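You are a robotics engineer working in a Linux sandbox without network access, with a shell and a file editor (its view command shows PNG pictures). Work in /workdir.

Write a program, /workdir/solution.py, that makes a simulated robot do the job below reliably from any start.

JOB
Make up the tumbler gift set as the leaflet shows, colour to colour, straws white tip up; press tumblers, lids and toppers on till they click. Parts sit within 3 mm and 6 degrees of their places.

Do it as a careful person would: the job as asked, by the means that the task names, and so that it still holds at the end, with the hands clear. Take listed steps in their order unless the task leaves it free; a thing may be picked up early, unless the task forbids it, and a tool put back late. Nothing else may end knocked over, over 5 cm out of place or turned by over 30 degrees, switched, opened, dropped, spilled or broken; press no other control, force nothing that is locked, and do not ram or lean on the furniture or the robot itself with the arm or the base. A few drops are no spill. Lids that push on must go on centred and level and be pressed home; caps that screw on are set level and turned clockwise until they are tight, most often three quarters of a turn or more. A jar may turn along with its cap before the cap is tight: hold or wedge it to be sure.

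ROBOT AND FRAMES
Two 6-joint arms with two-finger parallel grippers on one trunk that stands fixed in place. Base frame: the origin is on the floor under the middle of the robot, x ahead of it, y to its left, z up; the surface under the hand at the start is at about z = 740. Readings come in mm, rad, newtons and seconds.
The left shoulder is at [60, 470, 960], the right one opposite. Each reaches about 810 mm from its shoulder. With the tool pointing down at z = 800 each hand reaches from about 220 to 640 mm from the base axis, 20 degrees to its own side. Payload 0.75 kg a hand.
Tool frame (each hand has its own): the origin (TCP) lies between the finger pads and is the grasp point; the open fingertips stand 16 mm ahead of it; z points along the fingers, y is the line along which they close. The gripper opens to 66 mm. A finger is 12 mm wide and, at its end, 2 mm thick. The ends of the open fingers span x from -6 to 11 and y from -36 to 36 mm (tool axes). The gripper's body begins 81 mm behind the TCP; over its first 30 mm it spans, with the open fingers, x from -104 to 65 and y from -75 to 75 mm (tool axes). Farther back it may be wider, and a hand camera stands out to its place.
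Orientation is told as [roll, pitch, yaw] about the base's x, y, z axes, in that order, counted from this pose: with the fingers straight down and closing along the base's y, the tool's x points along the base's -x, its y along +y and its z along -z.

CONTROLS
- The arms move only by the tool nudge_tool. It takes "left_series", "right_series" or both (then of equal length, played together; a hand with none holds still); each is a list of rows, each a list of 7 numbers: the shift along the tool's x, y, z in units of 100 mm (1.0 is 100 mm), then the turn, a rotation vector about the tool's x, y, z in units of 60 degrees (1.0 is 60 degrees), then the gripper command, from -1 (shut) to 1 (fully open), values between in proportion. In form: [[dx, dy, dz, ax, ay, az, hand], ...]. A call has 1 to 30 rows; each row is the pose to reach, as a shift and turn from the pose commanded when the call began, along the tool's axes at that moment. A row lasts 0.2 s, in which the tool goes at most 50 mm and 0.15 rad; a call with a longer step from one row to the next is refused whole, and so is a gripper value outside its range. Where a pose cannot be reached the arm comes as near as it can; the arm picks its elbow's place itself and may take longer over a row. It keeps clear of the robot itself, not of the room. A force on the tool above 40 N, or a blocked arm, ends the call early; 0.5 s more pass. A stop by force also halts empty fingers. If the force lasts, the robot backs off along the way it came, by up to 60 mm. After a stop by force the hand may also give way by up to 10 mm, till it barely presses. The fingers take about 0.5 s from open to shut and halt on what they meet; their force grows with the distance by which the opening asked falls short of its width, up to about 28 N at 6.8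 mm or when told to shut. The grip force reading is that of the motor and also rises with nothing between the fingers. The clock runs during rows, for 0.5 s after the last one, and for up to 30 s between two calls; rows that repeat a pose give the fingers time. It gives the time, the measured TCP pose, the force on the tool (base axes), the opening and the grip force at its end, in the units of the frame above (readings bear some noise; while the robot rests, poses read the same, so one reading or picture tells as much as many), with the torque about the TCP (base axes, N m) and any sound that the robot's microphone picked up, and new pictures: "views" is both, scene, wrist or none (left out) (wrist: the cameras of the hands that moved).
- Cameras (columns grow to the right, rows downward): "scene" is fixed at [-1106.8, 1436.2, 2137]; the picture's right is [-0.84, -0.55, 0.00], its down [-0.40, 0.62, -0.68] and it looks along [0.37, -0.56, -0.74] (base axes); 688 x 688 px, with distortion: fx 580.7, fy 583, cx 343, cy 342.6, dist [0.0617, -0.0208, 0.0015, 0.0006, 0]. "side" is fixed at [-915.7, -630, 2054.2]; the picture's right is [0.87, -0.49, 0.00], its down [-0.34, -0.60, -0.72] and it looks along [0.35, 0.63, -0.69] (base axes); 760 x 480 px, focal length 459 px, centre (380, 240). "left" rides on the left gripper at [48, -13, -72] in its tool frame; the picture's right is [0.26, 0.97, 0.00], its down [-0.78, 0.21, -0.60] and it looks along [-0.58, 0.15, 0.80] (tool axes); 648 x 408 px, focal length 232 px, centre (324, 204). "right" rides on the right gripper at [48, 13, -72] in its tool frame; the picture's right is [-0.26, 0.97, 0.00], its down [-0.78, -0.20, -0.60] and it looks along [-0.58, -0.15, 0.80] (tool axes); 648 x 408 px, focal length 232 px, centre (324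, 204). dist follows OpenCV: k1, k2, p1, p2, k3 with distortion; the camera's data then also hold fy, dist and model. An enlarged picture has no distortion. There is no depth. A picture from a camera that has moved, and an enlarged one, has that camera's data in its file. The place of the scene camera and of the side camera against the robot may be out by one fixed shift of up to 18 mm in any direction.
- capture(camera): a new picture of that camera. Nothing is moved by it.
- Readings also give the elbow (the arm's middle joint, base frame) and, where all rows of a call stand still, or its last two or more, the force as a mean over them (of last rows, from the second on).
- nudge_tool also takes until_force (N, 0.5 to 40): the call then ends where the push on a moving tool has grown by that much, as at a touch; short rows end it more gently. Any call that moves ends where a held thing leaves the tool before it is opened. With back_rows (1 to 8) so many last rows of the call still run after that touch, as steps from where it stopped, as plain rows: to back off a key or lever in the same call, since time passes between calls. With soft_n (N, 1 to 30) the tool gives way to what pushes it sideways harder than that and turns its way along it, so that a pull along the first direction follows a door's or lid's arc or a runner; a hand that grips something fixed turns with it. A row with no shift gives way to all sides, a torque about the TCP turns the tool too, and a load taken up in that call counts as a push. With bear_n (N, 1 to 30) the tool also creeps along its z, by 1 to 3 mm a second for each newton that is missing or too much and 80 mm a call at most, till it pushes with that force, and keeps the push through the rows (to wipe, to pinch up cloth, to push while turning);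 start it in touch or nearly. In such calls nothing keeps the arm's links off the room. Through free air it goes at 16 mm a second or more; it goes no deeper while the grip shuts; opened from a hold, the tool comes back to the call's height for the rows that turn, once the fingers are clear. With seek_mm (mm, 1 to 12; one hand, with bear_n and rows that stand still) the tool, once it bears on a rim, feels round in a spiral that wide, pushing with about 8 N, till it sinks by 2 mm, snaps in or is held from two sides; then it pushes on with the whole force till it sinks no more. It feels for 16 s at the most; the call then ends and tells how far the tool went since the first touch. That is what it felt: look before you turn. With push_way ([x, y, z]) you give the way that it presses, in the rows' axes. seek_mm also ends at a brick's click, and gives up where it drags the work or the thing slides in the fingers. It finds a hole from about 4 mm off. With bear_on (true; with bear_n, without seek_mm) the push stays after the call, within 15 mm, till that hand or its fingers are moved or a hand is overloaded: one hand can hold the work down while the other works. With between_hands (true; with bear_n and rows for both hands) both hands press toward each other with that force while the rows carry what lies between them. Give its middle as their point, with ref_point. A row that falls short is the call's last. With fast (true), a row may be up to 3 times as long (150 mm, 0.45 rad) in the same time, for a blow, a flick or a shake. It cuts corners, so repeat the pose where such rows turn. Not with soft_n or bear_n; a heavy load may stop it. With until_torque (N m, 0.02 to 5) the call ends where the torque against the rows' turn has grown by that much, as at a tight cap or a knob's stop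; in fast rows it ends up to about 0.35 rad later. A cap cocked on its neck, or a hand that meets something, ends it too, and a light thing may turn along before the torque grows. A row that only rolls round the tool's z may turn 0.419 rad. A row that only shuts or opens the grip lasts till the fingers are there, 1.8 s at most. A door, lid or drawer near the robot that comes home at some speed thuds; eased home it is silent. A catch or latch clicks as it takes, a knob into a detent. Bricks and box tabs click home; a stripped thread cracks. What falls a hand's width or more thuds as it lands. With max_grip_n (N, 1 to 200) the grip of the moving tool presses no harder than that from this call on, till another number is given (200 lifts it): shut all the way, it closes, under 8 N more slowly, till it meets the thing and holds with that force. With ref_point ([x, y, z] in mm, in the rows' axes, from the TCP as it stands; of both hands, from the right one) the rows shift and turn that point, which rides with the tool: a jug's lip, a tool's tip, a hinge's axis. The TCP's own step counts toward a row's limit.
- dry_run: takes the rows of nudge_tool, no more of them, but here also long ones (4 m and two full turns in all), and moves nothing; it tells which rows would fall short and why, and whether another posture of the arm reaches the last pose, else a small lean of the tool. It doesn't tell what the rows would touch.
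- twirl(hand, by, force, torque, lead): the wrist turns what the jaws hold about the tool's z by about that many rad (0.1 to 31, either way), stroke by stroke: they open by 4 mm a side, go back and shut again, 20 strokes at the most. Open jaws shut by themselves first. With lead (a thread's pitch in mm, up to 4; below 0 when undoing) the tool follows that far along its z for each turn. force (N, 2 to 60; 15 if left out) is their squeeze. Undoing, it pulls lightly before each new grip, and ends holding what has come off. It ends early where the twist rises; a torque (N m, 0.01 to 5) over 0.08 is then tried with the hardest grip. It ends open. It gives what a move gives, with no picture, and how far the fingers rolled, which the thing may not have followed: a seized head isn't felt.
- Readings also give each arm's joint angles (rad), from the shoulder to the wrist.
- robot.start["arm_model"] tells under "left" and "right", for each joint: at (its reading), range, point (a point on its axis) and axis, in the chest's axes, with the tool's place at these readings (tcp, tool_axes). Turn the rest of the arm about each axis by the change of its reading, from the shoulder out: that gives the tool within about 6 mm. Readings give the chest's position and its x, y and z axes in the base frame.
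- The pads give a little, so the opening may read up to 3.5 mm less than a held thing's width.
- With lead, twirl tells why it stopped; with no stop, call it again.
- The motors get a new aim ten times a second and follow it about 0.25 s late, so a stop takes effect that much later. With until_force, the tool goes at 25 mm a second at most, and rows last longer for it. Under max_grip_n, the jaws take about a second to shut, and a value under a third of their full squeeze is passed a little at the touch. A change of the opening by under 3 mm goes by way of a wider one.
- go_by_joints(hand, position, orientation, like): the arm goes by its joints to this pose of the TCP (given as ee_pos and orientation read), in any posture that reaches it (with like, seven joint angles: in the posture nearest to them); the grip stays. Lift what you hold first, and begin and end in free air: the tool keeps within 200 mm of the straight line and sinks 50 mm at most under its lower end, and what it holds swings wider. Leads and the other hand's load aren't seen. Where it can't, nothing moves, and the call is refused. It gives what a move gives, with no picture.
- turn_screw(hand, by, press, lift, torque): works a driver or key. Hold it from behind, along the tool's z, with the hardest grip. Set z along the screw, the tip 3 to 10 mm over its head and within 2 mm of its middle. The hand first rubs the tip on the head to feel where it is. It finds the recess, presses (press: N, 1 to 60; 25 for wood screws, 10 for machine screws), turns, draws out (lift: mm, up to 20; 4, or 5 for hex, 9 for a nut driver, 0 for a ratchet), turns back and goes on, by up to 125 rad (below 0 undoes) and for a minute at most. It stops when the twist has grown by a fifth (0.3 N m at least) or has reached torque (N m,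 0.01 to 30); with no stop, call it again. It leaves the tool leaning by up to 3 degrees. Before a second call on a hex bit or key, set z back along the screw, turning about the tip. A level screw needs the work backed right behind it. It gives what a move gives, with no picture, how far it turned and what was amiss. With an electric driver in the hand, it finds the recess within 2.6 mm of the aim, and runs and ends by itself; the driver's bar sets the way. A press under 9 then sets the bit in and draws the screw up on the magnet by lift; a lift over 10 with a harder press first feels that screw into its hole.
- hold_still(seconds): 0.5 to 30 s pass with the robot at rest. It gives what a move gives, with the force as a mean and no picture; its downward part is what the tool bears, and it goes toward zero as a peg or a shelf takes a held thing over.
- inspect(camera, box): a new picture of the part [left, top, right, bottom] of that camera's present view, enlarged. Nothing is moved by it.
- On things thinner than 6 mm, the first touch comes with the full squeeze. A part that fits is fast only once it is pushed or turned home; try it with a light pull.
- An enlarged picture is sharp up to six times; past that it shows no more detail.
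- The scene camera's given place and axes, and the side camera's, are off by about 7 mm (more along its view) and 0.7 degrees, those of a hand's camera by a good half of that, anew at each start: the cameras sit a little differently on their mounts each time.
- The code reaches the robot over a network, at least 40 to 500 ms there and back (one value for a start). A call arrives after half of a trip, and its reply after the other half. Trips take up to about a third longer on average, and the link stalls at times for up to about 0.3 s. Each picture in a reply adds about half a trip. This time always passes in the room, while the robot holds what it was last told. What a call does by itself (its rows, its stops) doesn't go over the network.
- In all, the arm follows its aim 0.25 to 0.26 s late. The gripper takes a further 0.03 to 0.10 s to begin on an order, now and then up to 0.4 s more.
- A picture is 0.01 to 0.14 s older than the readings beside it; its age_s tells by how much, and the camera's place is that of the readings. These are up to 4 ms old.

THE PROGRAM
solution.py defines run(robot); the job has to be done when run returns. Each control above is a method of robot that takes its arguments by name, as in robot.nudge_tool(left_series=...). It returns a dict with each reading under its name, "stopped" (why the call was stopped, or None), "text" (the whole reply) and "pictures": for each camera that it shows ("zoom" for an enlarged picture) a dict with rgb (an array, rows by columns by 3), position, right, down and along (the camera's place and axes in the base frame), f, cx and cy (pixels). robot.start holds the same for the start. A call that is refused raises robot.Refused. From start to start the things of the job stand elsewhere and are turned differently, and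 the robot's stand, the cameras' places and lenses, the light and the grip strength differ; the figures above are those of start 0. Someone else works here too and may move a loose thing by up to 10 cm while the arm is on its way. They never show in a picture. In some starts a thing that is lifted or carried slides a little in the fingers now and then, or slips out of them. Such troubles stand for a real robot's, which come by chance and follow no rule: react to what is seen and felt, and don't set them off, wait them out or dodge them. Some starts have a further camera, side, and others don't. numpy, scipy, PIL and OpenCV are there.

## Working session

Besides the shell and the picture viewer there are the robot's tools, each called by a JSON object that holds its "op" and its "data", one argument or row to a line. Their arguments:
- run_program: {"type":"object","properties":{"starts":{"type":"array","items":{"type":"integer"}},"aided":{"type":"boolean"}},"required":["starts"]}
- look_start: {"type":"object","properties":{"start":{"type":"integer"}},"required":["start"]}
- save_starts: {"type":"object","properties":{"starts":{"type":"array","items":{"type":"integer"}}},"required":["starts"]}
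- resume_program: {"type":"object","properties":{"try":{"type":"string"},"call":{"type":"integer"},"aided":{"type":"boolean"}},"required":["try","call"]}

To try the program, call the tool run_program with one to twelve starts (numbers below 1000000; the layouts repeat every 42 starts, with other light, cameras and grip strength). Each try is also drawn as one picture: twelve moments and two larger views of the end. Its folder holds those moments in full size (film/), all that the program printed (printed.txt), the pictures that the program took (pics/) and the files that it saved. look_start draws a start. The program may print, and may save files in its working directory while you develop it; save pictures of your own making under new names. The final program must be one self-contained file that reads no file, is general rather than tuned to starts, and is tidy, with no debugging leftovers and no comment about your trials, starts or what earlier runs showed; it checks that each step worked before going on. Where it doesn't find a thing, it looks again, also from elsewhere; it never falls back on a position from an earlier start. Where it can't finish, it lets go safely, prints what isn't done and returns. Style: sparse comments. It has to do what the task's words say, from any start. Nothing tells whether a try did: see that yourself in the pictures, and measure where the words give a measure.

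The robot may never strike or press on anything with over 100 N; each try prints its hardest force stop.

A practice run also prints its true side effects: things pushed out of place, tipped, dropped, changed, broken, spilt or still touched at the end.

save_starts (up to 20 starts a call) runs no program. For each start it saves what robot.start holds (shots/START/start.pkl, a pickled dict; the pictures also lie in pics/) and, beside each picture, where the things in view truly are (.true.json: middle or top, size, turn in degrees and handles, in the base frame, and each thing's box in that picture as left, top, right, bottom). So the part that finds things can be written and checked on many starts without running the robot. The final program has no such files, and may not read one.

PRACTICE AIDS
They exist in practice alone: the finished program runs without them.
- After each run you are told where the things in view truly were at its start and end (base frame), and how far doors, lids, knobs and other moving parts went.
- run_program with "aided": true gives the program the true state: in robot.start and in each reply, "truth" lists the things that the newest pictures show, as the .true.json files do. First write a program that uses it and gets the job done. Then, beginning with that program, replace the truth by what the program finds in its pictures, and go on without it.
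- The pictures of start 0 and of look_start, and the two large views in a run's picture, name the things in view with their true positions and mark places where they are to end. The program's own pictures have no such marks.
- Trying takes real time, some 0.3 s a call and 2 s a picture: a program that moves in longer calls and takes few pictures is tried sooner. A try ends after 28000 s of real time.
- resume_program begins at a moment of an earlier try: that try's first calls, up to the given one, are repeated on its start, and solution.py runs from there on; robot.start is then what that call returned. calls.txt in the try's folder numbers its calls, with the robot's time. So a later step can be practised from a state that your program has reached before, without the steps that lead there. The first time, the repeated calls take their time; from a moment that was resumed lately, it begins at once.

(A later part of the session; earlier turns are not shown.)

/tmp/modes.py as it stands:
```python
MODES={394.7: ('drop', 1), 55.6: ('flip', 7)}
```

View /workdir/pics/m.png

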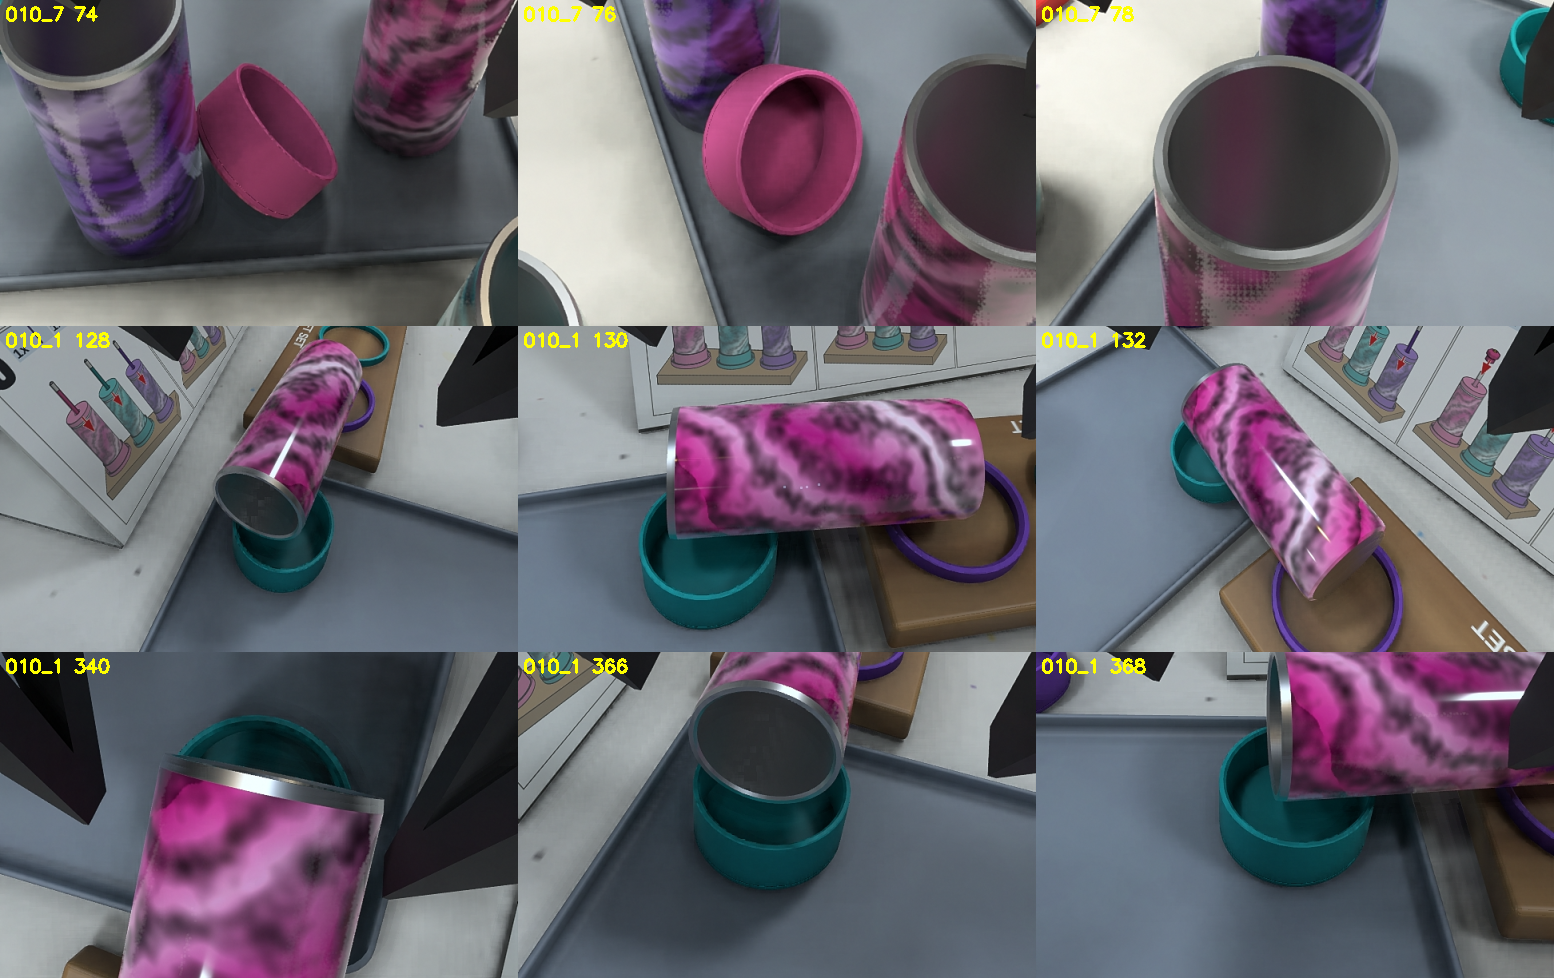

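```bash
cd /workdir; ls; wc -l dev/src/*; ls dev; cat dev/build.sh; cat dev/modes.py
```

```text
dev
lay.py
pics
runs
shots
solution.py
start0
   191 dev/src/1_kin.py
   536 dev/src/2_vision.py
   215 dev/src/3_find.py
   170 dev/src/4_motion.py
   223 dev/src/5_pilot.py
   190 dev/src/6_scout.py
   243 dev/src/7_plan.py
   459 dev/src/8_job.py
  2227 total
004_start3.poses
004_start8.poses
ba0.py
base.py
build.sh
cal.py
crop.py
d1.py
d2.py
d3.py
d4.py
dbg.py
e2.py
e3.py
e4.py
ed.py
fake.py
fing0.py
fing1.py
fk2.py
lib.py
loc.py
m1.py
m2.py
modes.py
mont.py
nt.sh
old5.py
ov0.py
raw.py
rep.py
s1.py
s2.py
s3.py
s4.py
shape.py
sm.py
src
src_009
sv.py
t1.py
t2.py
t3.py
t4.py
t5.py
t6.py
t7.py
tr.py
tt.py
v1.py
vis0.py
#!/bin/bash
cd /workdir; cat dev/src/*.py dev/dbg.py $@ > solution.py; python3 -c "import ast;ast.parse(open('solution.py').read())"
import sys,pickle
M={}
for a in sys.argv[1:]:
    n,m=a.split(':'); s=pickle.load(open(f'/workdir/shots/{n}/start.pkl','rb')); M[round(float(s['left_ee_pos'][0]+s['right_ee_pos'][1]),1)]=(m,int(n))
open('/tmp/modes.py','w').write(f'MODES={M!r}\n'); print(M)
```

```bash
cd /workdir; cat dev/src/1_kin* dev/src/2_vision*
```

```text
"""Make up the tumbler gift set: boots, tumblers, lids, straws and toppers, colour to colour.

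One Kalman filter holds the arms' calibration and the pose of every part. It is fed by fitting
the parts' outlines to the pictures of the hand cameras, and every grasp and fit is steered by it.
"""
import itertools
from collections import Counter, namedtuple

import cv2
import numpy as np
from scipy import ndimage
from scipy.spatial import cKDTree
from scipy.spatial.transform import Rotation

# ---------------------------------------------------------------- geometry (mm, rad, N)

TABLE = 740.0
TRAY_FLOOR = 744.0
UP = np.array([0.0, 0.0, 1.0])
DOWN = np.diag([-1.0, 1.0, -1.0])
DEG = np.pi / 180


def norm(v):
    return np.linalg.norm(v, axis=-1)


def unit(v):
    return v / np.maximum(norm(v), 1e-9)[..., None]


def ramp(x, low, high):
    return np.clip((x - low) / (high - low), 0, 1)


def rotation(vector):
    return Rotation.from_rotvec(vector).as_matrix()


def rotvec(matrix):
    return Rotation.from_matrix(matrix).as_rotvec()


def spin(axis, angle):
    angle = np.asarray(angle, float)
    i, j = (axis + 1) % 3, (axis + 2) % 3
    m = np.zeros(angle.shape + (3, 3))
    m[..., axis, axis] = 1
    m[..., i, i] = m[..., j, j] = np.cos(angle)
    m[..., j, i] = np.sin(angle)
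    m[..., i, j] = -np.sin(angle)
    return m


def swing(a, b):
    """The least rotation that takes direction a to direction b."""
    axis = np.cross(a, b)
    return rotation(unit(axis) * np.arctan2(norm(axis), a @ b))


def bearing(v):
    return np.arctan2(v[..., 1], v[..., 0])


def wrapped(angle, period=2 * np.pi):
    return (angle + period / 2) % period - period / 2


def frame(axis):
    """Axes whose z is the given direction and whose y is level."""
    return spin(2, bearing(axis)) @ spin(1, np.arccos(np.clip(axis[..., 2], -1, 1)))


def attitude(yaw, tilt):
    """Tool axes with level jaws; a positive tilt leans the hand towards its camera."""
    return spin(2, yaw) @ spin(1, -np.asarray(tilt)) @ DOWN


def carried(twists, arm):
    """Twists (6 by n) told about a point that lies `arm` farther on."""
    moved = twists.copy()
    moved[:3] += np.cross(twists[3:].T, arm).T
    return moved


# ---------------------------------------------------------------- the arms

UPPER_ARM, FOREARM, HAND = np.hypot(300, 59.55), 300.0, 199.8
CRANK = np.arctan2(59.55, 300)
LOWEST = np.array([-3.0, -1.75, 0.1, -2.95, 0.24, -2.95])
HIGHEST = np.array([3.0, 1.2, 3.05, 2.95, 2.12, 2.95])
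GRIP = np.array([3.5, 0.0, 12.0])

Chain = namedtuple('Chain', 'p R elbow wrist axes')


def shoulder(side):
    return np.array([60.0, -470.0 * side, 960.0])


def forward(side, q):
    waist = spin(2, side * q[..., 0])
    elbow = shoulder(side) + (waist @ spin(1, q[..., 1] + CRANK))[..., 2] * UPPER_ARM
    forearm = waist @ spin(1, q[..., 1] + q[..., 2])
    wrist = elbow + forearm[..., 2] * FOREARM
    rolled = forearm @ spin(2, side * q[..., 3])
    R = rolled @ spin(1, q[..., 4]) @ spin(2, side * q[..., 5])
    axes = np.stack([side * waist[..., 2], waist[..., 1], waist[..., 1],
                     side * forearm[..., 2], rolled[..., 1], side * R[..., 2]], -2)
    return Chain(wrist + R[..., 2] * HAND, R, elbow, wrist, axes)


def inverse(side, p, R):
    """Joint angles with the wrist bent downward; NaN beyond reach."""
    d = p - R[..., 2] * HAND - shoulder(side)
    span = norm(d)
    span = np.where((span > 60) & (span < UPPER_ARM + FOREARM - 0.2), span, np.nan)
    heading = bearing(d)
    slope = np.arctan2(norm(d[..., :2]), d[..., 2])
    upper = slope - np.arccos((UPPER_ARM ** 2 + span ** 2 - FOREARM ** 2) / (2 * UPPER_ARM * span))
    fore = slope + np.arccos((FOREARM ** 2 + span ** 2 - UPPER_ARM ** 2) / (2 * FOREARM * span))
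    m = np.swapaxes(spin(2, heading) @ spin(1, fore), -1, -2) @ R
    return np.stack([side * heading, upper - CRANK, fore - upper + CRANK,
                     side * np.arctan2(m[..., 1, 2], m[..., 0, 2]),
                     np.arccos(np.clip(m[..., 2, 2], -1, 1)),
                     side * np.arctan2(m[..., 2, 1], -m[..., 2, 0])], -1)


def within_limits(q):
    return ((q >= LOWEST) & (q <= HIGHEST)).all(-1)


def levers(side, chain, point):
    """How a point of the hand moves with each joint (... by 6 by 3)."""
    base = np.broadcast_to(shoulder(side), chain.p.shape)
    pivots = np.stack([base, base, chain.elbow] + [chain.wrist] * 3, -2)
    return np.cross(chain.axes, point[..., None, :] - pivots)


def gravity(side, q, payload=0.0):
    """Torque of the arm's weight about each joint, in N m."""
    chain = forward(side, q)
    hand = chain.wrist + chain.R @ np.array([-15.0, 0.0, 90.0])
    masses = ((0.8, (shoulder(side) + 2 * chain.elbow) / 3, 2),
              (0.74, 0.4 * chain.elbow + 0.6 * chain.wrist, 3), (0.7, hand, 6), (payload, chain.p, 6))
    return sum(-0.00981 * kg * levers(side, chain, centre)[..., 2] * (np.arange(6) < joints)
               for kg, centre, joints in masses)


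def camera_mount(side):
    along = unit(np.array([-0.5768, -0.1528 * side, 0.8025]))
    right = np.array([-0.256 * side, 0.9667, 0.0])
    right = unit(right - along * (right @ along))
    return np.array([48.0, 12.7 * side, -72.0]), np.stack([right, np.cross(along, right), along], 1)


# Cross-sections of a finger (x from, x to, y from, y to, z) and the hand's blocks, in tool axes.
FINGER = np.array([[-2, 8, 0, 2.5, 16], [-12.5, 15, 2.5, 15, -14], [-23, 32, 5, 24, -42],
                   [-27, 29, 4, 25, -55], [-23, 18, 3, 26, -81]])
FINGER_EDGES = (((-1.81, 0, 16), (-12.31, 2.88, -14), (-1, -1, 0)),
                ((-1.81, 0, 16), (7.9, 0, 15.9), (0, -1, 1)),
                ((7.87, 2.36, 16), (12.06, 10.61, -4), (1, 1, 1)))


def hand_blocks(side):
    return (((-30, 25), (-75, 75), (-105, -81)), ((-30, 25), (-30, 30), (-210, -105)),
            ((-106, -60), (-24, 24), (-135, -92)), ((-60, -30), (-15, 15), (-135, -105)),
            ((25, 66), (13 * side - 12, 13 * side + 12), (-98, -68)))


def finger_hulls(gap):
    rings = [[[(x, k * (gap / 2 + y), s[4]) for x in s[:2] for y in s[2:4]] for s in FINGER] for k in (1, -1)]
    return [np.array(a + b) for finger in rings for a, b in zip(finger, finger[1:])]


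def finger_points(gap):
    heights = np.r_[np.arange(16, -15, -5), np.arange(-24, -82, -9)]
    sections = np.stack([np.interp(-heights, -FINGER[:, 4], column) for column in FINGER.T], 1)
    return np.array([(x, k * (gap / 2 + y), s[4]) for s in sections for k in (1, -1)
                     for x, y in ((s[0], s[2]), (s[1], s[2]), (s[0], s[3]), (s[1], s[3]),
                                  (s[:2].mean(), s[3]))])


def block_points(side):
    points = []
    for block in hand_blocks(side):
        ticks = [np.linspace(a, b, int((b - a) / 20) + 2) for a, b in block]
        points += [p for p in itertools.product(*ticks) if any(c in ends for c, ends in zip(p, block))]
    return np.array(points)


# ---------------------------------------------------------------- the parts

COLOURS = ('pink', 'teal', 'purple')
HUES = {'pink': (326, 21), 'teal': (177, 19), 'purple': (259, 22), 'wood': (26, 13), 'yellow': (49, 12)}
RING_PITCH = 86.0

# A part is a stack of tubes about its axis, told from the middle of its underside.
Piece = namedtuple('Piece', 'paint bore radius foot top bevel_foot bevel_top rough x', defaults=(0.0, 0.0, 1.0, 0.0))


def pieces_of(kind, colour):
    if kind == 'stand':
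        return [Piece(c, 31.2, 35.3, 22, 30, x=RING_PITCH * (i - 1)) for i, c in enumerate(colour)]
    return {
        'boot': [Piece(colour, 0, 30, 0, 26, 1.5, 0.9)],
        'tumbler': [Piece('swirl', 0, 26.75, 0, 126.7, 1.5), Piece('plain', 24.6, 26.6, 126.7, 130),
                    Piece('mouth', 0, 23.6, 128.9, 129)],
        'lid': [Piece(colour, 0, 27, 8.4, 18), Piece('hidden', 0, 23.3, 0, 8.4)],
        'socket': [Piece('hidden', 5, 8, 0, 30)],
        'straw': [Piece(colour, 0, 4, 0, 145.5, 0.8), Piece('plain', 0, 4.1, 145.5, 164, rough=1.3),
                  Piece('hidden', 0, 3.9, 164, 164.8), Piece('black', 0, 3.0, 164.8, 164.9, rough=1.5)],
        'topper': [Piece(colour, 0, 8.95, 0, 11, 0.3), Piece(colour, 0, 12, 11, 24.2, 2.9, 4.2, 3.0),
                   Piece('yellow', 0, 4.0, 24.6, 26.9, 0, 1.4, 1.5)],
    }[kind]


class Thing:
    def __init__(self, kind, colour, index):
        self.kind, self.colour = kind, colour
        self.slot = slice(index, index + 6)
        self.pieces = pieces_of(kind, colour)
        self.height = max(piece.top for piece in self.pieces)
        self.radius = max(piece.radius for piece in self.pieces)
        self.p = self.R = self.last = None
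        self.holder, self.grasped = None, 0.0
        self.seated = self.clicked = False
        self.counts, self.tried, self.vantages = Counter(), [], []

    def __str__(self):
        return self.kind if self.kind == 'stand' else f'{self.colour} {self.kind}'


def piece_points(piece, margin=0.0, count=12, heights=2):
    """Rings of points about a piece, in the part's frame."""
    ring = spin(2, np.arange(count) * 2 * np.pi / count)[..., 0] * max(piece.radius + margin, 0)
    return np.vstack([ring + [piece.x, 0, z] for z in np.linspace(piece.foot, piece.top, heights)])


def piece_outline(piece, eye, spacing):
    """Points and outward normals of a piece's silhouette, seen from `eye` in the part's frame."""
    r, a, b = piece.radius, piece.bevel_foot, piece.bevel_top
    bore = piece.bore * (piece.paint in COLOURS)
    corners = [(bore, piece.foot), (r - a, piece.foot), (r, piece.foot + a), (r, piece.top - b), (r - b, piece.top)]
    corners += [(bore + 1.5, piece.top), (bore, piece.top - 1.5)] if bore else [(0, piece.top)]
    corners = np.array(list(dict.fromkeys(corners)), float)
    faces = unit((np.roll(corners, -1, 0) - corners)[:, ::-1] * [1, -1])
    centre = np.array([piece.x, 0, 0])
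    eye = eye - centre
    angles = np.linspace(0, 2 * np.pi, int(np.clip(2 * np.pi * r / spacing, 16, 72)), endpoint=False)
    radial = np.stack([np.cos(angles), np.sin(angles), 0 * angles], 1)
    points, normals = [], []
    for i, (reach, z) in enumerate(corners):
        if reach > 0:
            ring = reach * radial + z * UP
            before, after = (f[0] * radial + f[1] * UP for f in (faces[i - 1], faces[i]))
            s, t = ((eye - ring) * before).sum(1), ((eye - ring) * after).sum(1)
            points.append(ring[s * t < 0])
            normals.append((before * abs(t)[:, None] + after * abs(s)[:, None])[s * t < 0])
    length = piece.top - b - piece.foot - a
    if norm(eye[:2]) > r + 1 and length > 2:
        count = int(np.clip(length / spacing, 1, 30))
        heights = piece.foot + a + (np.arange(count) + 0.5) * length / count
        for way in (1, -1):
            angle = np.arctan2(eye[1], eye[0]) + way * np.arccos(r / norm(eye[:2]))
            out = np.array([np.cos(angle), np.sin(angle), 0])
            points.append(r * out + np.outer(heights, UP))
            normals.append(np.tile(out, (count, 1)))
    return np.concatenate(points) + centre, unit(np.concatenate(normals))


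def first_hits(eye, rays, tubes, skip=None):
    """Index of the tube that each ray meets first, or -1."""
    centre = np.array([p + R[:, 0] * piece.x for _, piece, p, R in tubes])
    axis = np.array([R[:, 2] for *_, R in tubes])
    bore, radius, foot, top = np.array([piece[1:5] for _, piece, *_ in tubes], float).T
    offset = eye - centre
    height, climb = (offset * axis).sum(1), rays @ axis.T + 1e-12
    a, b = 1 - climb ** 2 + 1e-12, rays @ offset.T - height * climb
    c = (offset ** 2).sum(1) - height ** 2
    ends = (foot - height) / climb, (top - height) / climb
    with np.errstate(invalid='ignore'):
        outer, inner = (np.sqrt(b * b - a * (c - r ** 2)) for r in (radius, bore))
        enter = np.maximum(np.minimum(*ends), (-b - outer) / a)
        leave = np.minimum(np.maximum(*ends), (-b + outer) / a)
        enter = np.where(abs(enter * a + b) < inner, (-b + inner) / a, enter)
        enter = np.where((enter < leave) & (enter > 0) & (np.arange(len(tubes)) != skip), enter, np.inf)
    return np.where(np.isfinite(enter.min(1)), enter.argmin(1), -1)


# ---------------------------------------------------------------- pictures


def tint(image, colour):
    a = image[..., 0] - (image[..., 1] + image[..., 2]) / 2
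    b = (image[..., 1] - image[..., 2]) * 0.866
    chroma = np.hypot(a, b)
    hue, width = HUES[colour]
    off = abs((np.arctan2(b, a) / DEG - hue + 180) % 360 - 180)
    return ramp(off, 1.3 * width, 0.7 * width) * ramp(chroma / (image.max(-1) + 1), 0.15, 0.3) * ramp(chroma, 6, 14)


def white_balance(rgb):
    image = rgb.astype(np.float32)
    high, low = image.max(2), image.min(2)
    grey = image[(high > 90) & (high < 245) & (high - low < 0.25 * high)]
    if len(grey) < 500:
        return np.ones(3, np.float32)
    return 1 / np.median(grey / grey.mean(1, keepdims=True), 0)


def sample(image, uv):
    uv = uv.astype(np.float32)
    return cv2.remap(image, uv[..., 0], uv[..., 1], cv2.INTER_LINEAR, borderMode=cv2.BORDER_REPLICATE)


class View:
    """A hand camera's picture. The filter keeps its place p and axes R up to date."""

    def __init__(self, arm, picture):
        self.arm, self.q = arm, arm.q.copy()
        self.image = picture['rgb'].astype(np.float32) * arm.balance
        self.f = picture['f']
        self.centre = np.array([picture['cx'], picture['cy']]) - 0.5
        self.p = self.R = self.free = None
        self.tints = {}

    def tint(self, colour):
        if colour not in self.tints:
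            self.tints[colour] = tint(cv2.GaussianBlur(self.image, (0, 0), 0.7), colour).astype(np.float32)
        return self.tints[colour]

    def field(self, paint, colour, scale):
        """A picture that is high where the paint shows."""
        if paint == 'mouth':
            return -5 * np.log(self.image.mean(2) + 15)
        if paint == 'black':
            return ramp(self.image.max(2), 90, 45)
        if paint == 'swirl':
            size = 2 * int(5 * scale) + 3
            return cv2.morphologyEx(self.tint(colour), cv2.MORPH_CLOSE, np.ones((size, size), np.uint8))
        return self.tint(paint)

    def depth(self, points):
        return (points - self.p) @ self.R[:, 2]

    def project(self, points):
        d = (points - self.p) @ self.R
        return self.centre + self.f * d[..., :2] / np.maximum(d[..., 2:], 1)

    def mask(self, hulls):
        """Mark as hidden what is dark and lies where the hands should be."""
        hands = np.zeros(self.image.shape[:2], np.uint8)
        for hull in hulls:
            if self.depth(hull).max() > 10:
                corners = np.clip(self.project(hull), -20000, 20000).astype(np.int32)
                cv2.fillConvexPoly(hands, cv2.convexHull(corners), 1)
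        smooth = cv2.blur(self.image, (3, 3))
        hidden = cv2.dilate(hands, np.ones((5, 5))) & (smooth.max(2) < 85) & (np.ptp(smooth, axis=2) < 40)
        hidden[[0, -1]] = hidden[:, [0, -1]] = 1
< truncated lines 361-422 >
...np.array([0.1, 0.15, 0.4, 0.4]) * DEG,
                   4, 4, 4, [0.25 * DEG] * 3, [0.9] * 3, [0.18 * DEG] * 3]
OFFSET, FLEX, MOUNT, DRIFT = slice(0, 6), slice(6, 10), slice(10, 16), slice(16, 22)

Outline = namedtuple('Outline', 'paint points normals rough', defaults=(1.0,))
Fit = namedtuple('Fit', 'seen share surprise')
MATCH = 0.45


def matches(fit, least=MATCH):
    return fit.seen >= 8 and fit.share > least and fit.surprise < 40


class World:
    """Each arm's joint offsets, flex, camera mount and drift, and the pose of every thing."""

    def __init__(self, arms):
        self.arms = arms
        self.things = []
        self.x = np.zeros(2 * len(ARM_SPREAD))
        self.P = np.diag(np.tile(ARM_SPREAD, 2) ** 2)
        self.drifted_at = {arm: arm.q for arm in arms}

    def add(self, kind, colour):
        thing = Thing(kind, colour, len(self.x))
        self.x, self.P = np.pad(self.x, (0, 6)), np.pad(self.P, (0, 6))
        self.things.append(thing)
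        return thing

    def known(self):
        return [thing for thing in self.things if thing.p is not None]

    def part(self, arm, which):
        start = self.arms.index(arm) * len(ARM_SPREAD)
        return slice(start + which.start, start + which.stop)

    def bend(self, arm, q):
        load = gravity(arm.side, q)
        return self.x[self.part(arm, OFFSET)] + load * np.pad(self.x[self.part(arm, FLEX)], 1)

    def chain(self, arm, q):
        """Where the arm truly is when its joints read q."""
        chain = forward(arm.side, q + self.bend(arm, q))
        drift = self.x[self.part(arm, DRIFT)]
        return chain._replace(p=chain.p + drift[:3], R=rotation(drift[3:]) @ chain.R)

    def tool(self, arm):
        return self.chain(arm, arm.q)[:2]

    def joints(self, arm, p, R):
        """The readings at which the tool truly has this pose."""
        drift = self.x[self.part(arm, DRIFT)]
        true = inverse(arm.side, p - drift[:3], rotation(-drift[3:]) @ R)
        return true - self.bend(arm, true - self.bend(arm, true))

    def camera(self, arm, q):
        p, R = self.chain(arm, q)[:2]
        place, axes = camera_mount(arm.side)
        mount = self.x[self.part(arm, MOUNT)]
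        return p + R @ (place + mount[:3]), R @ rotation(mount[3:]) @ axes

    def local(self, thing):
        change = self.x[thing.slot]
        return thing.p + change[:3], rotation(change[3:]) @ thing.R

    def pose(self, thing):
        p, R = self.local(thing)
        if thing.holder:
            at, axes = self.tool(thing.holder)
            return at + axes @ p, axes @ R
        return p, R

    def point(self, thing, height):
        p, R = self.pose(thing)
        return p + R[:, 2] * height

    def stands(self, thing):
        return self.pose(thing)[1][2, 2] > np.cos(15 * DEG)

    def solid(self, thing, margin=0.0):
        """Points whose convex hull holds the thing."""
        p, R = self.pose(thing)
        if thing.kind == 'stand':
            return p + np.array(list(itertools.product((-130, 130), (-61, 61), (0, 30)))) @ R.T
        return p + np.vstack([piece_points(piece, margin) for piece in thing.pieces]) @ R.T

    def scene(self):
        return [(thing, self.pose(thing), self.solid(thing)) for thing in self.known() if not thing.holder]

    def put(self, thing, p, R, spread, holder=None, pivot=0.0):
        """Start a thing's estimate afresh, in the base frame or in the holder's tool frame."""
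        thing.p, thing.R, thing.holder = np.array(p, float), R, holder
        self.x[thing.slot] = self.P[thing.slot] = self.P[:, thing.slot] = 0
        self.loosen(thing, spread, pivot)

    def tie(self, thing, base, p, spread, pivot=0.0):
        """Stand a thing upright at p, with an estimate that follows that of its base."""
        self.put(thing, p, np.eye(3), spread, pivot=pivot)
        follow = carried(np.eye(6), p - self.pose(base)[0])
        self.P[thing.slot] += follow @ self.P[base.slot]
        self.P[:, thing.slot] += self.P[:, base.slot] @ follow.T

    def forget(self, thing):
        thing.last = self.point(thing, thing.height / 2)
        thing.p, thing.holder, thing.seated = None, None, False

    def loosen(self, thing, spread, pivot=0.0):
        twists = carried(np.diag(np.array(spread, float) * [1, 1, 1, DEG, DEG, DEG]), -pivot * thing.R[:, 2])
        self.P[thing.slot, thing.slot] += twists @ twists.T

    def jostle(self, things, spread):
        """These things may have shifted as one."""
        shifts = np.zeros((len(self.x), 2))
        for thing in things:
            shifts[thing.slot][:2] = spread * np.eye(2)
        self.P += shifts @ shifts.T

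    def drift(self, arm, q, at_least=0.0):
        """The part of the arm's error that no model holds is renewed as the arm moves."""
        before, now = forward(arm.side, self.drifted_at[arm]), forward(arm.side, q)
        way = norm(now.p - before.p) + 200 * norm(rotvec(now.R @ before.R.T))
        keep = np.exp(-max(way + 4, at_least) / 250)
        part = self.part(arm, DRIFT)
        self.x[part] *= keep
        self.P[part] *= keep
        self.P[:, part] *= keep
        self.P[part, part] += np.diag(ARM_SPREAD[DRIFT] ** 2) * (1 - keep ** 2)
        self.drifted_at[arm] = q

    def hand_twists(self, arm, q, point):
        chain = self.chain(arm, q)
        joints = np.vstack([levers(arm.side, chain, point).T, chain.axes.T])
        twists = np.zeros((6, len(self.x)))
        twists[:, self.part(arm, OFFSET)] = joints
        twists[:, self.part(arm, FLEX)] = (joints * gravity(arm.side, q))[:, 1:5]
        twists[:, self.part(arm, DRIFT)] = carried(np.eye(6), point - chain.p)
        return twists, np.kron(np.eye(2), chain.R)

    def thing_twists(self, thing, point):
        twists, turned = np.zeros((6, len(self.x))), np.eye(6)
        if thing.holder:
            twists, turned = self.hand_twists(thing.holder, thing.holder.q, point)
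        twists[:, thing.slot] = carried(turned, point - self.pose(thing)[0])
        return twists

    def twists(self, view, thing, point):
        """How a thing (None: the camera's own fingers) moves against the camera with the state."""
        twists, turned = self.hand_twists(view.arm, view.q, point)
        twists = self.thing_twists(thing, point) - twists if thing else 0 * twists
        twists[:, self.part(view.arm, MOUNT)] = -carried(turned, point - view.p)
        return twists

    def doubt(self, thing, base, point):
        """Size and heading of the greatest level uncertainty between two things at a point."""
        twists = (self.thing_twists(thing, point) - self.thing_twists(base, point))[:2]
        sizes, ways = np.linalg.eigh(twists @ self.P @ twists.T)
        return np.sqrt(sizes[1]), np.arctan2(ways[1, 1], ways[0, 1])

    def aim(self, view):
        view.p, view.R = self.camera(view.arm, view.q)

    def view(self, arm, picture):
        view = View(arm, picture)
        self.aim(view)
        hulls = []
        for other in self.arms:
            chain = self.chain(other, other.q)
            parts = finger_hulls(other.gap)
            if other is not arm:
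                parts += [np.array(list(itertools.product(*block))) for block in hand_blocks(other.side)]
                parts = [part + 4 * np.sign(part - part.mean(0)) for part in parts]
            hulls += [chain.p + part @ chain.R.T for part in parts]
        view.mask(hulls)
        return view

    def outlines(self, view, thing):
        """The stretches of a thing's silhouette that nothing hides and that stand out."""
        tubes = [(other, piece, *pose) for other in self.known() for pose in [self.pose(other)]
                 for piece in other.pieces]
        shades = np.array([other.colour if piece.paint == 'swirl' else piece.paint
                           for other, piece, *_ in tubes] + [''])
        found = []
        for i, (other, piece, p, R) in enumerate(tubes):
            if other is not thing or piece.paint == 'hidden':
                continue
            pixel = max(view.depth(p + R @ [piece.x, 0, (piece.foot + piece.top) / 2]), 40) / view.f
            if piece.paint == 'plain' and pixel > 0.8 or piece.radius < 3 * pixel:
                continue
            points, normals = piece_outline(piece, (view.p - p) @ R, 5 * pixel)
            points, normals = p + points @ R.T, normals @ R.T
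            inner = first_hits(view.p, unit(points - normals - view.p), tubes)
            outer = first_hits(view.p, unit(points + max(1.5, 3 * pixel) * normals - view.p), tubes,
                               None if piece.bore else i)
            keep = view.sees(points) & (inner == i) & (shades[outer] != shades[i])
            if piece.paint == 'swirl':
                keep &= (shades[outer] != 'plain') & (shades[outer] != 'mouth')
            if keep.any():
                found.append(Outline(piece.paint, points[keep], normals[keep], piece.rough))
        return found

    def finger_outlines(self, view):
        p, R = self.chain(view.arm, view.q)[:2]
        found = []
        for (a, b, out), way in itertools.product(FINGER_EDGES, (1, -1)):
            a, b = (p + R @ ((np.array(end) + [0, view.arm.gap / 2, 0]) * [1, way, 1]) for end in (a, b))
            normal = unit(np.cross(a - view.p, b - view.p))
            normal *= np.sign(normal @ R @ (np.array(out) * [1, way, 1]))
            found.append(Outline('black', a + np.outer(np.linspace(0.12, 0.88, 8), b - a), np.tile(normal, (8, 1))))
        return found

    def fit(self, view, thing, least=MATCH):
        """Fit a thing's outline to a picture; a fit that matches updates the filter."""
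        before = self.x.copy()
        result, update = Fit(0, 0.0, 0.0), None
        for window in (None, 4, 2.5, 2):
            self.aim(view)
            outlines = self.outlines(view, thing) if thing else self.finger_outlines(view)
            seen = sum(len(o.points) for o in outlines)
            if seen < 6:
                result = Fit(seen, 0.0, 0.0)
                break
            origin = self.pose(thing)[0] if thing else view.p
            twists = self.twists(view, thing, origin)
            spread = twists @ self.P @ twists.T
            rows = self.edge_rows(view, thing, outlines, origin, spread, window)
            if rows is None:
                continue
            in_hand = thing is not None and thing.holder is view.arm
            depth = (self.point(thing, thing.grasped) - view.p) * 0.3 / thing.radius if in_hand else np.zeros(3)
            information, pull, share = solve_edges(rows, spread, twists @ (self.x - before), depth)
            gain = np.linalg.inv(np.eye(6) + information @ spread)
            self.x = before + self.P @ twists.T @ gain @ pull
            result = Fit(seen, share, gain @ pull @ spread @ gain @ pull)
            update = self.P @ twists.T, gain @ information
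        if matches(result, least):
            self.P = self.P - update[0] @ update[1] @ update[0].T
            self.P = (self.P + self.P.T) / 2
        else:
            self.x = before
        self.aim(view)
        return result

    def edge_rows(self, view, thing, outlines, origin, spread, window):
        """For each outline: offsets in pixels, their gradients, validity, scale and roughness."""
        rows = []
        if not window and any(o.paint == 'mouth' and len(o.points) > 25 for o in outlines):
            outlines = [o for o in outlines if o.paint == 'mouth']
        for paint, points, normals, rough in outlines:
            uv, normal = view.project(points), unit((normals @ view.R)[:, :2])
            d = (points - view.p) @ view.R
            scale = view.f / np.median(d[:, 2])
            slope = np.c_[normal, -(normal * d[:, :2]).sum(1) / d[:, 2]] * view.f / d[:, 2:] @ view.R.T
            gradient = np.c_[slope, np.cross(points - origin, slope)]
            if window:
                offsets, found = view.edges(uv, normal, paint, thing and thing.colour,
                                            window * max(1, scale / 2.5), scale)
            elif thing and paint not in ('plain', 'yellow') and len(uv) >= 6:
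                across = scale * view.R[:, :2].T @ carried(np.eye(6), points.mean(0) - origin)[:3]
                shift = view.best_shift(uv, normal, view.field(paint, thing.colour, scale),
                                        across @ spread @ across.T, 1.2 if thing.kind == 'stand' else 2.0)
                offsets, found, scale = normal @ shift, np.ones(len(uv), bool), 2 * scale + 6
            else:
                continue
            rows.append((offsets, gradient, found, scale * rough, rough))
        return rows or None

    def find_mount(self, view):
        """Place the camera on its hand by the edges of the open fingers."""
        ticks = np.arange(-14, 14.1, 1.5)
        shifts = np.array(list(itertools.product(ticks, repeat=3)))
        R = self.chain(view.arm, view.q).R
        dark = cv2.GaussianBlur(ramp(view.image.max(2), 95, 55).astype(np.float32), (0, 0), 1.5)
        score = -0.013 * (shifts ** 2).sum(1)
        for _, points, normals, _ in self.finger_outlines(view):
            uv, normal = view.project(points - (shifts @ R.T)[:, None]), unit((normals @ view.R)[:, :2])
            score += (sample(dark, uv - 3 * normal) - sample(dark, uv + 3 * normal)).sum(1)
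        self.x[self.part(view.arm, MOUNT)][:3] += shifts[score.argmax()]
        return matches(self.fit(view, None))


def solve_edges(rows, spread, moved, depth):
    """Robustly boil edge offsets down to information on the relative pose.

    Each outline may be a little off and a little fat or thin, and the whole may seem off by `depth`.
    """
    offsets, gradient, found = (np.concatenate([row[k] for row in rows]) for k in range(3))
    group = np.concatenate([np.full(len(row[0]), i) for i, row in enumerate(rows)])
    scales, rough = np.array([row[3:] for row in rows]).T
    slack = np.c_[0.12 * rough[group, None] * gradient[:, :3], (0.25 + 0.08 * scales)[group]]
    slack = (slack[:, None] * np.eye(len(rows))[group][..., None]).reshape(len(group), -1)
    slack = np.c_[slack, gradient[:, :3] @ depth]
    design, wanted = np.c_[gradient, slack], offsets + gradient @ moved
    tolerance = np.maximum(0.9, 0.3 * scales)[group]
    base = found / (0.55 * tolerance) ** 2 / np.maximum(1, np.bincount(group) / 14)[group]
    misfit = offsets / 2
    for _ in range(4):
        weight = base / (1 + (misfit / tolerance) ** 2) ** 2
        square, pull = design.T @ (design * weight[:, None]), design.T @ (weight * wanted)
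        loose = np.linalg.inv(square[6:, 6:] + np.eye(slack.shape[1]))
        information = square[:6, :6] - square[:6, 6:] @ loose @ square[6:, :6]
        firm = pull[:6] - square[:6, 6:] @ loose @ pull[6:]
        step = spread @ np.linalg.solve(np.eye(6) + information @ spread, firm)
        misfit = wanted - design @ np.r_[step, loose @ (pull[6:] - square[6:, :6] @ step)]
    return information, firm, (found & (abs(misfit) < tolerance)).mean()
```

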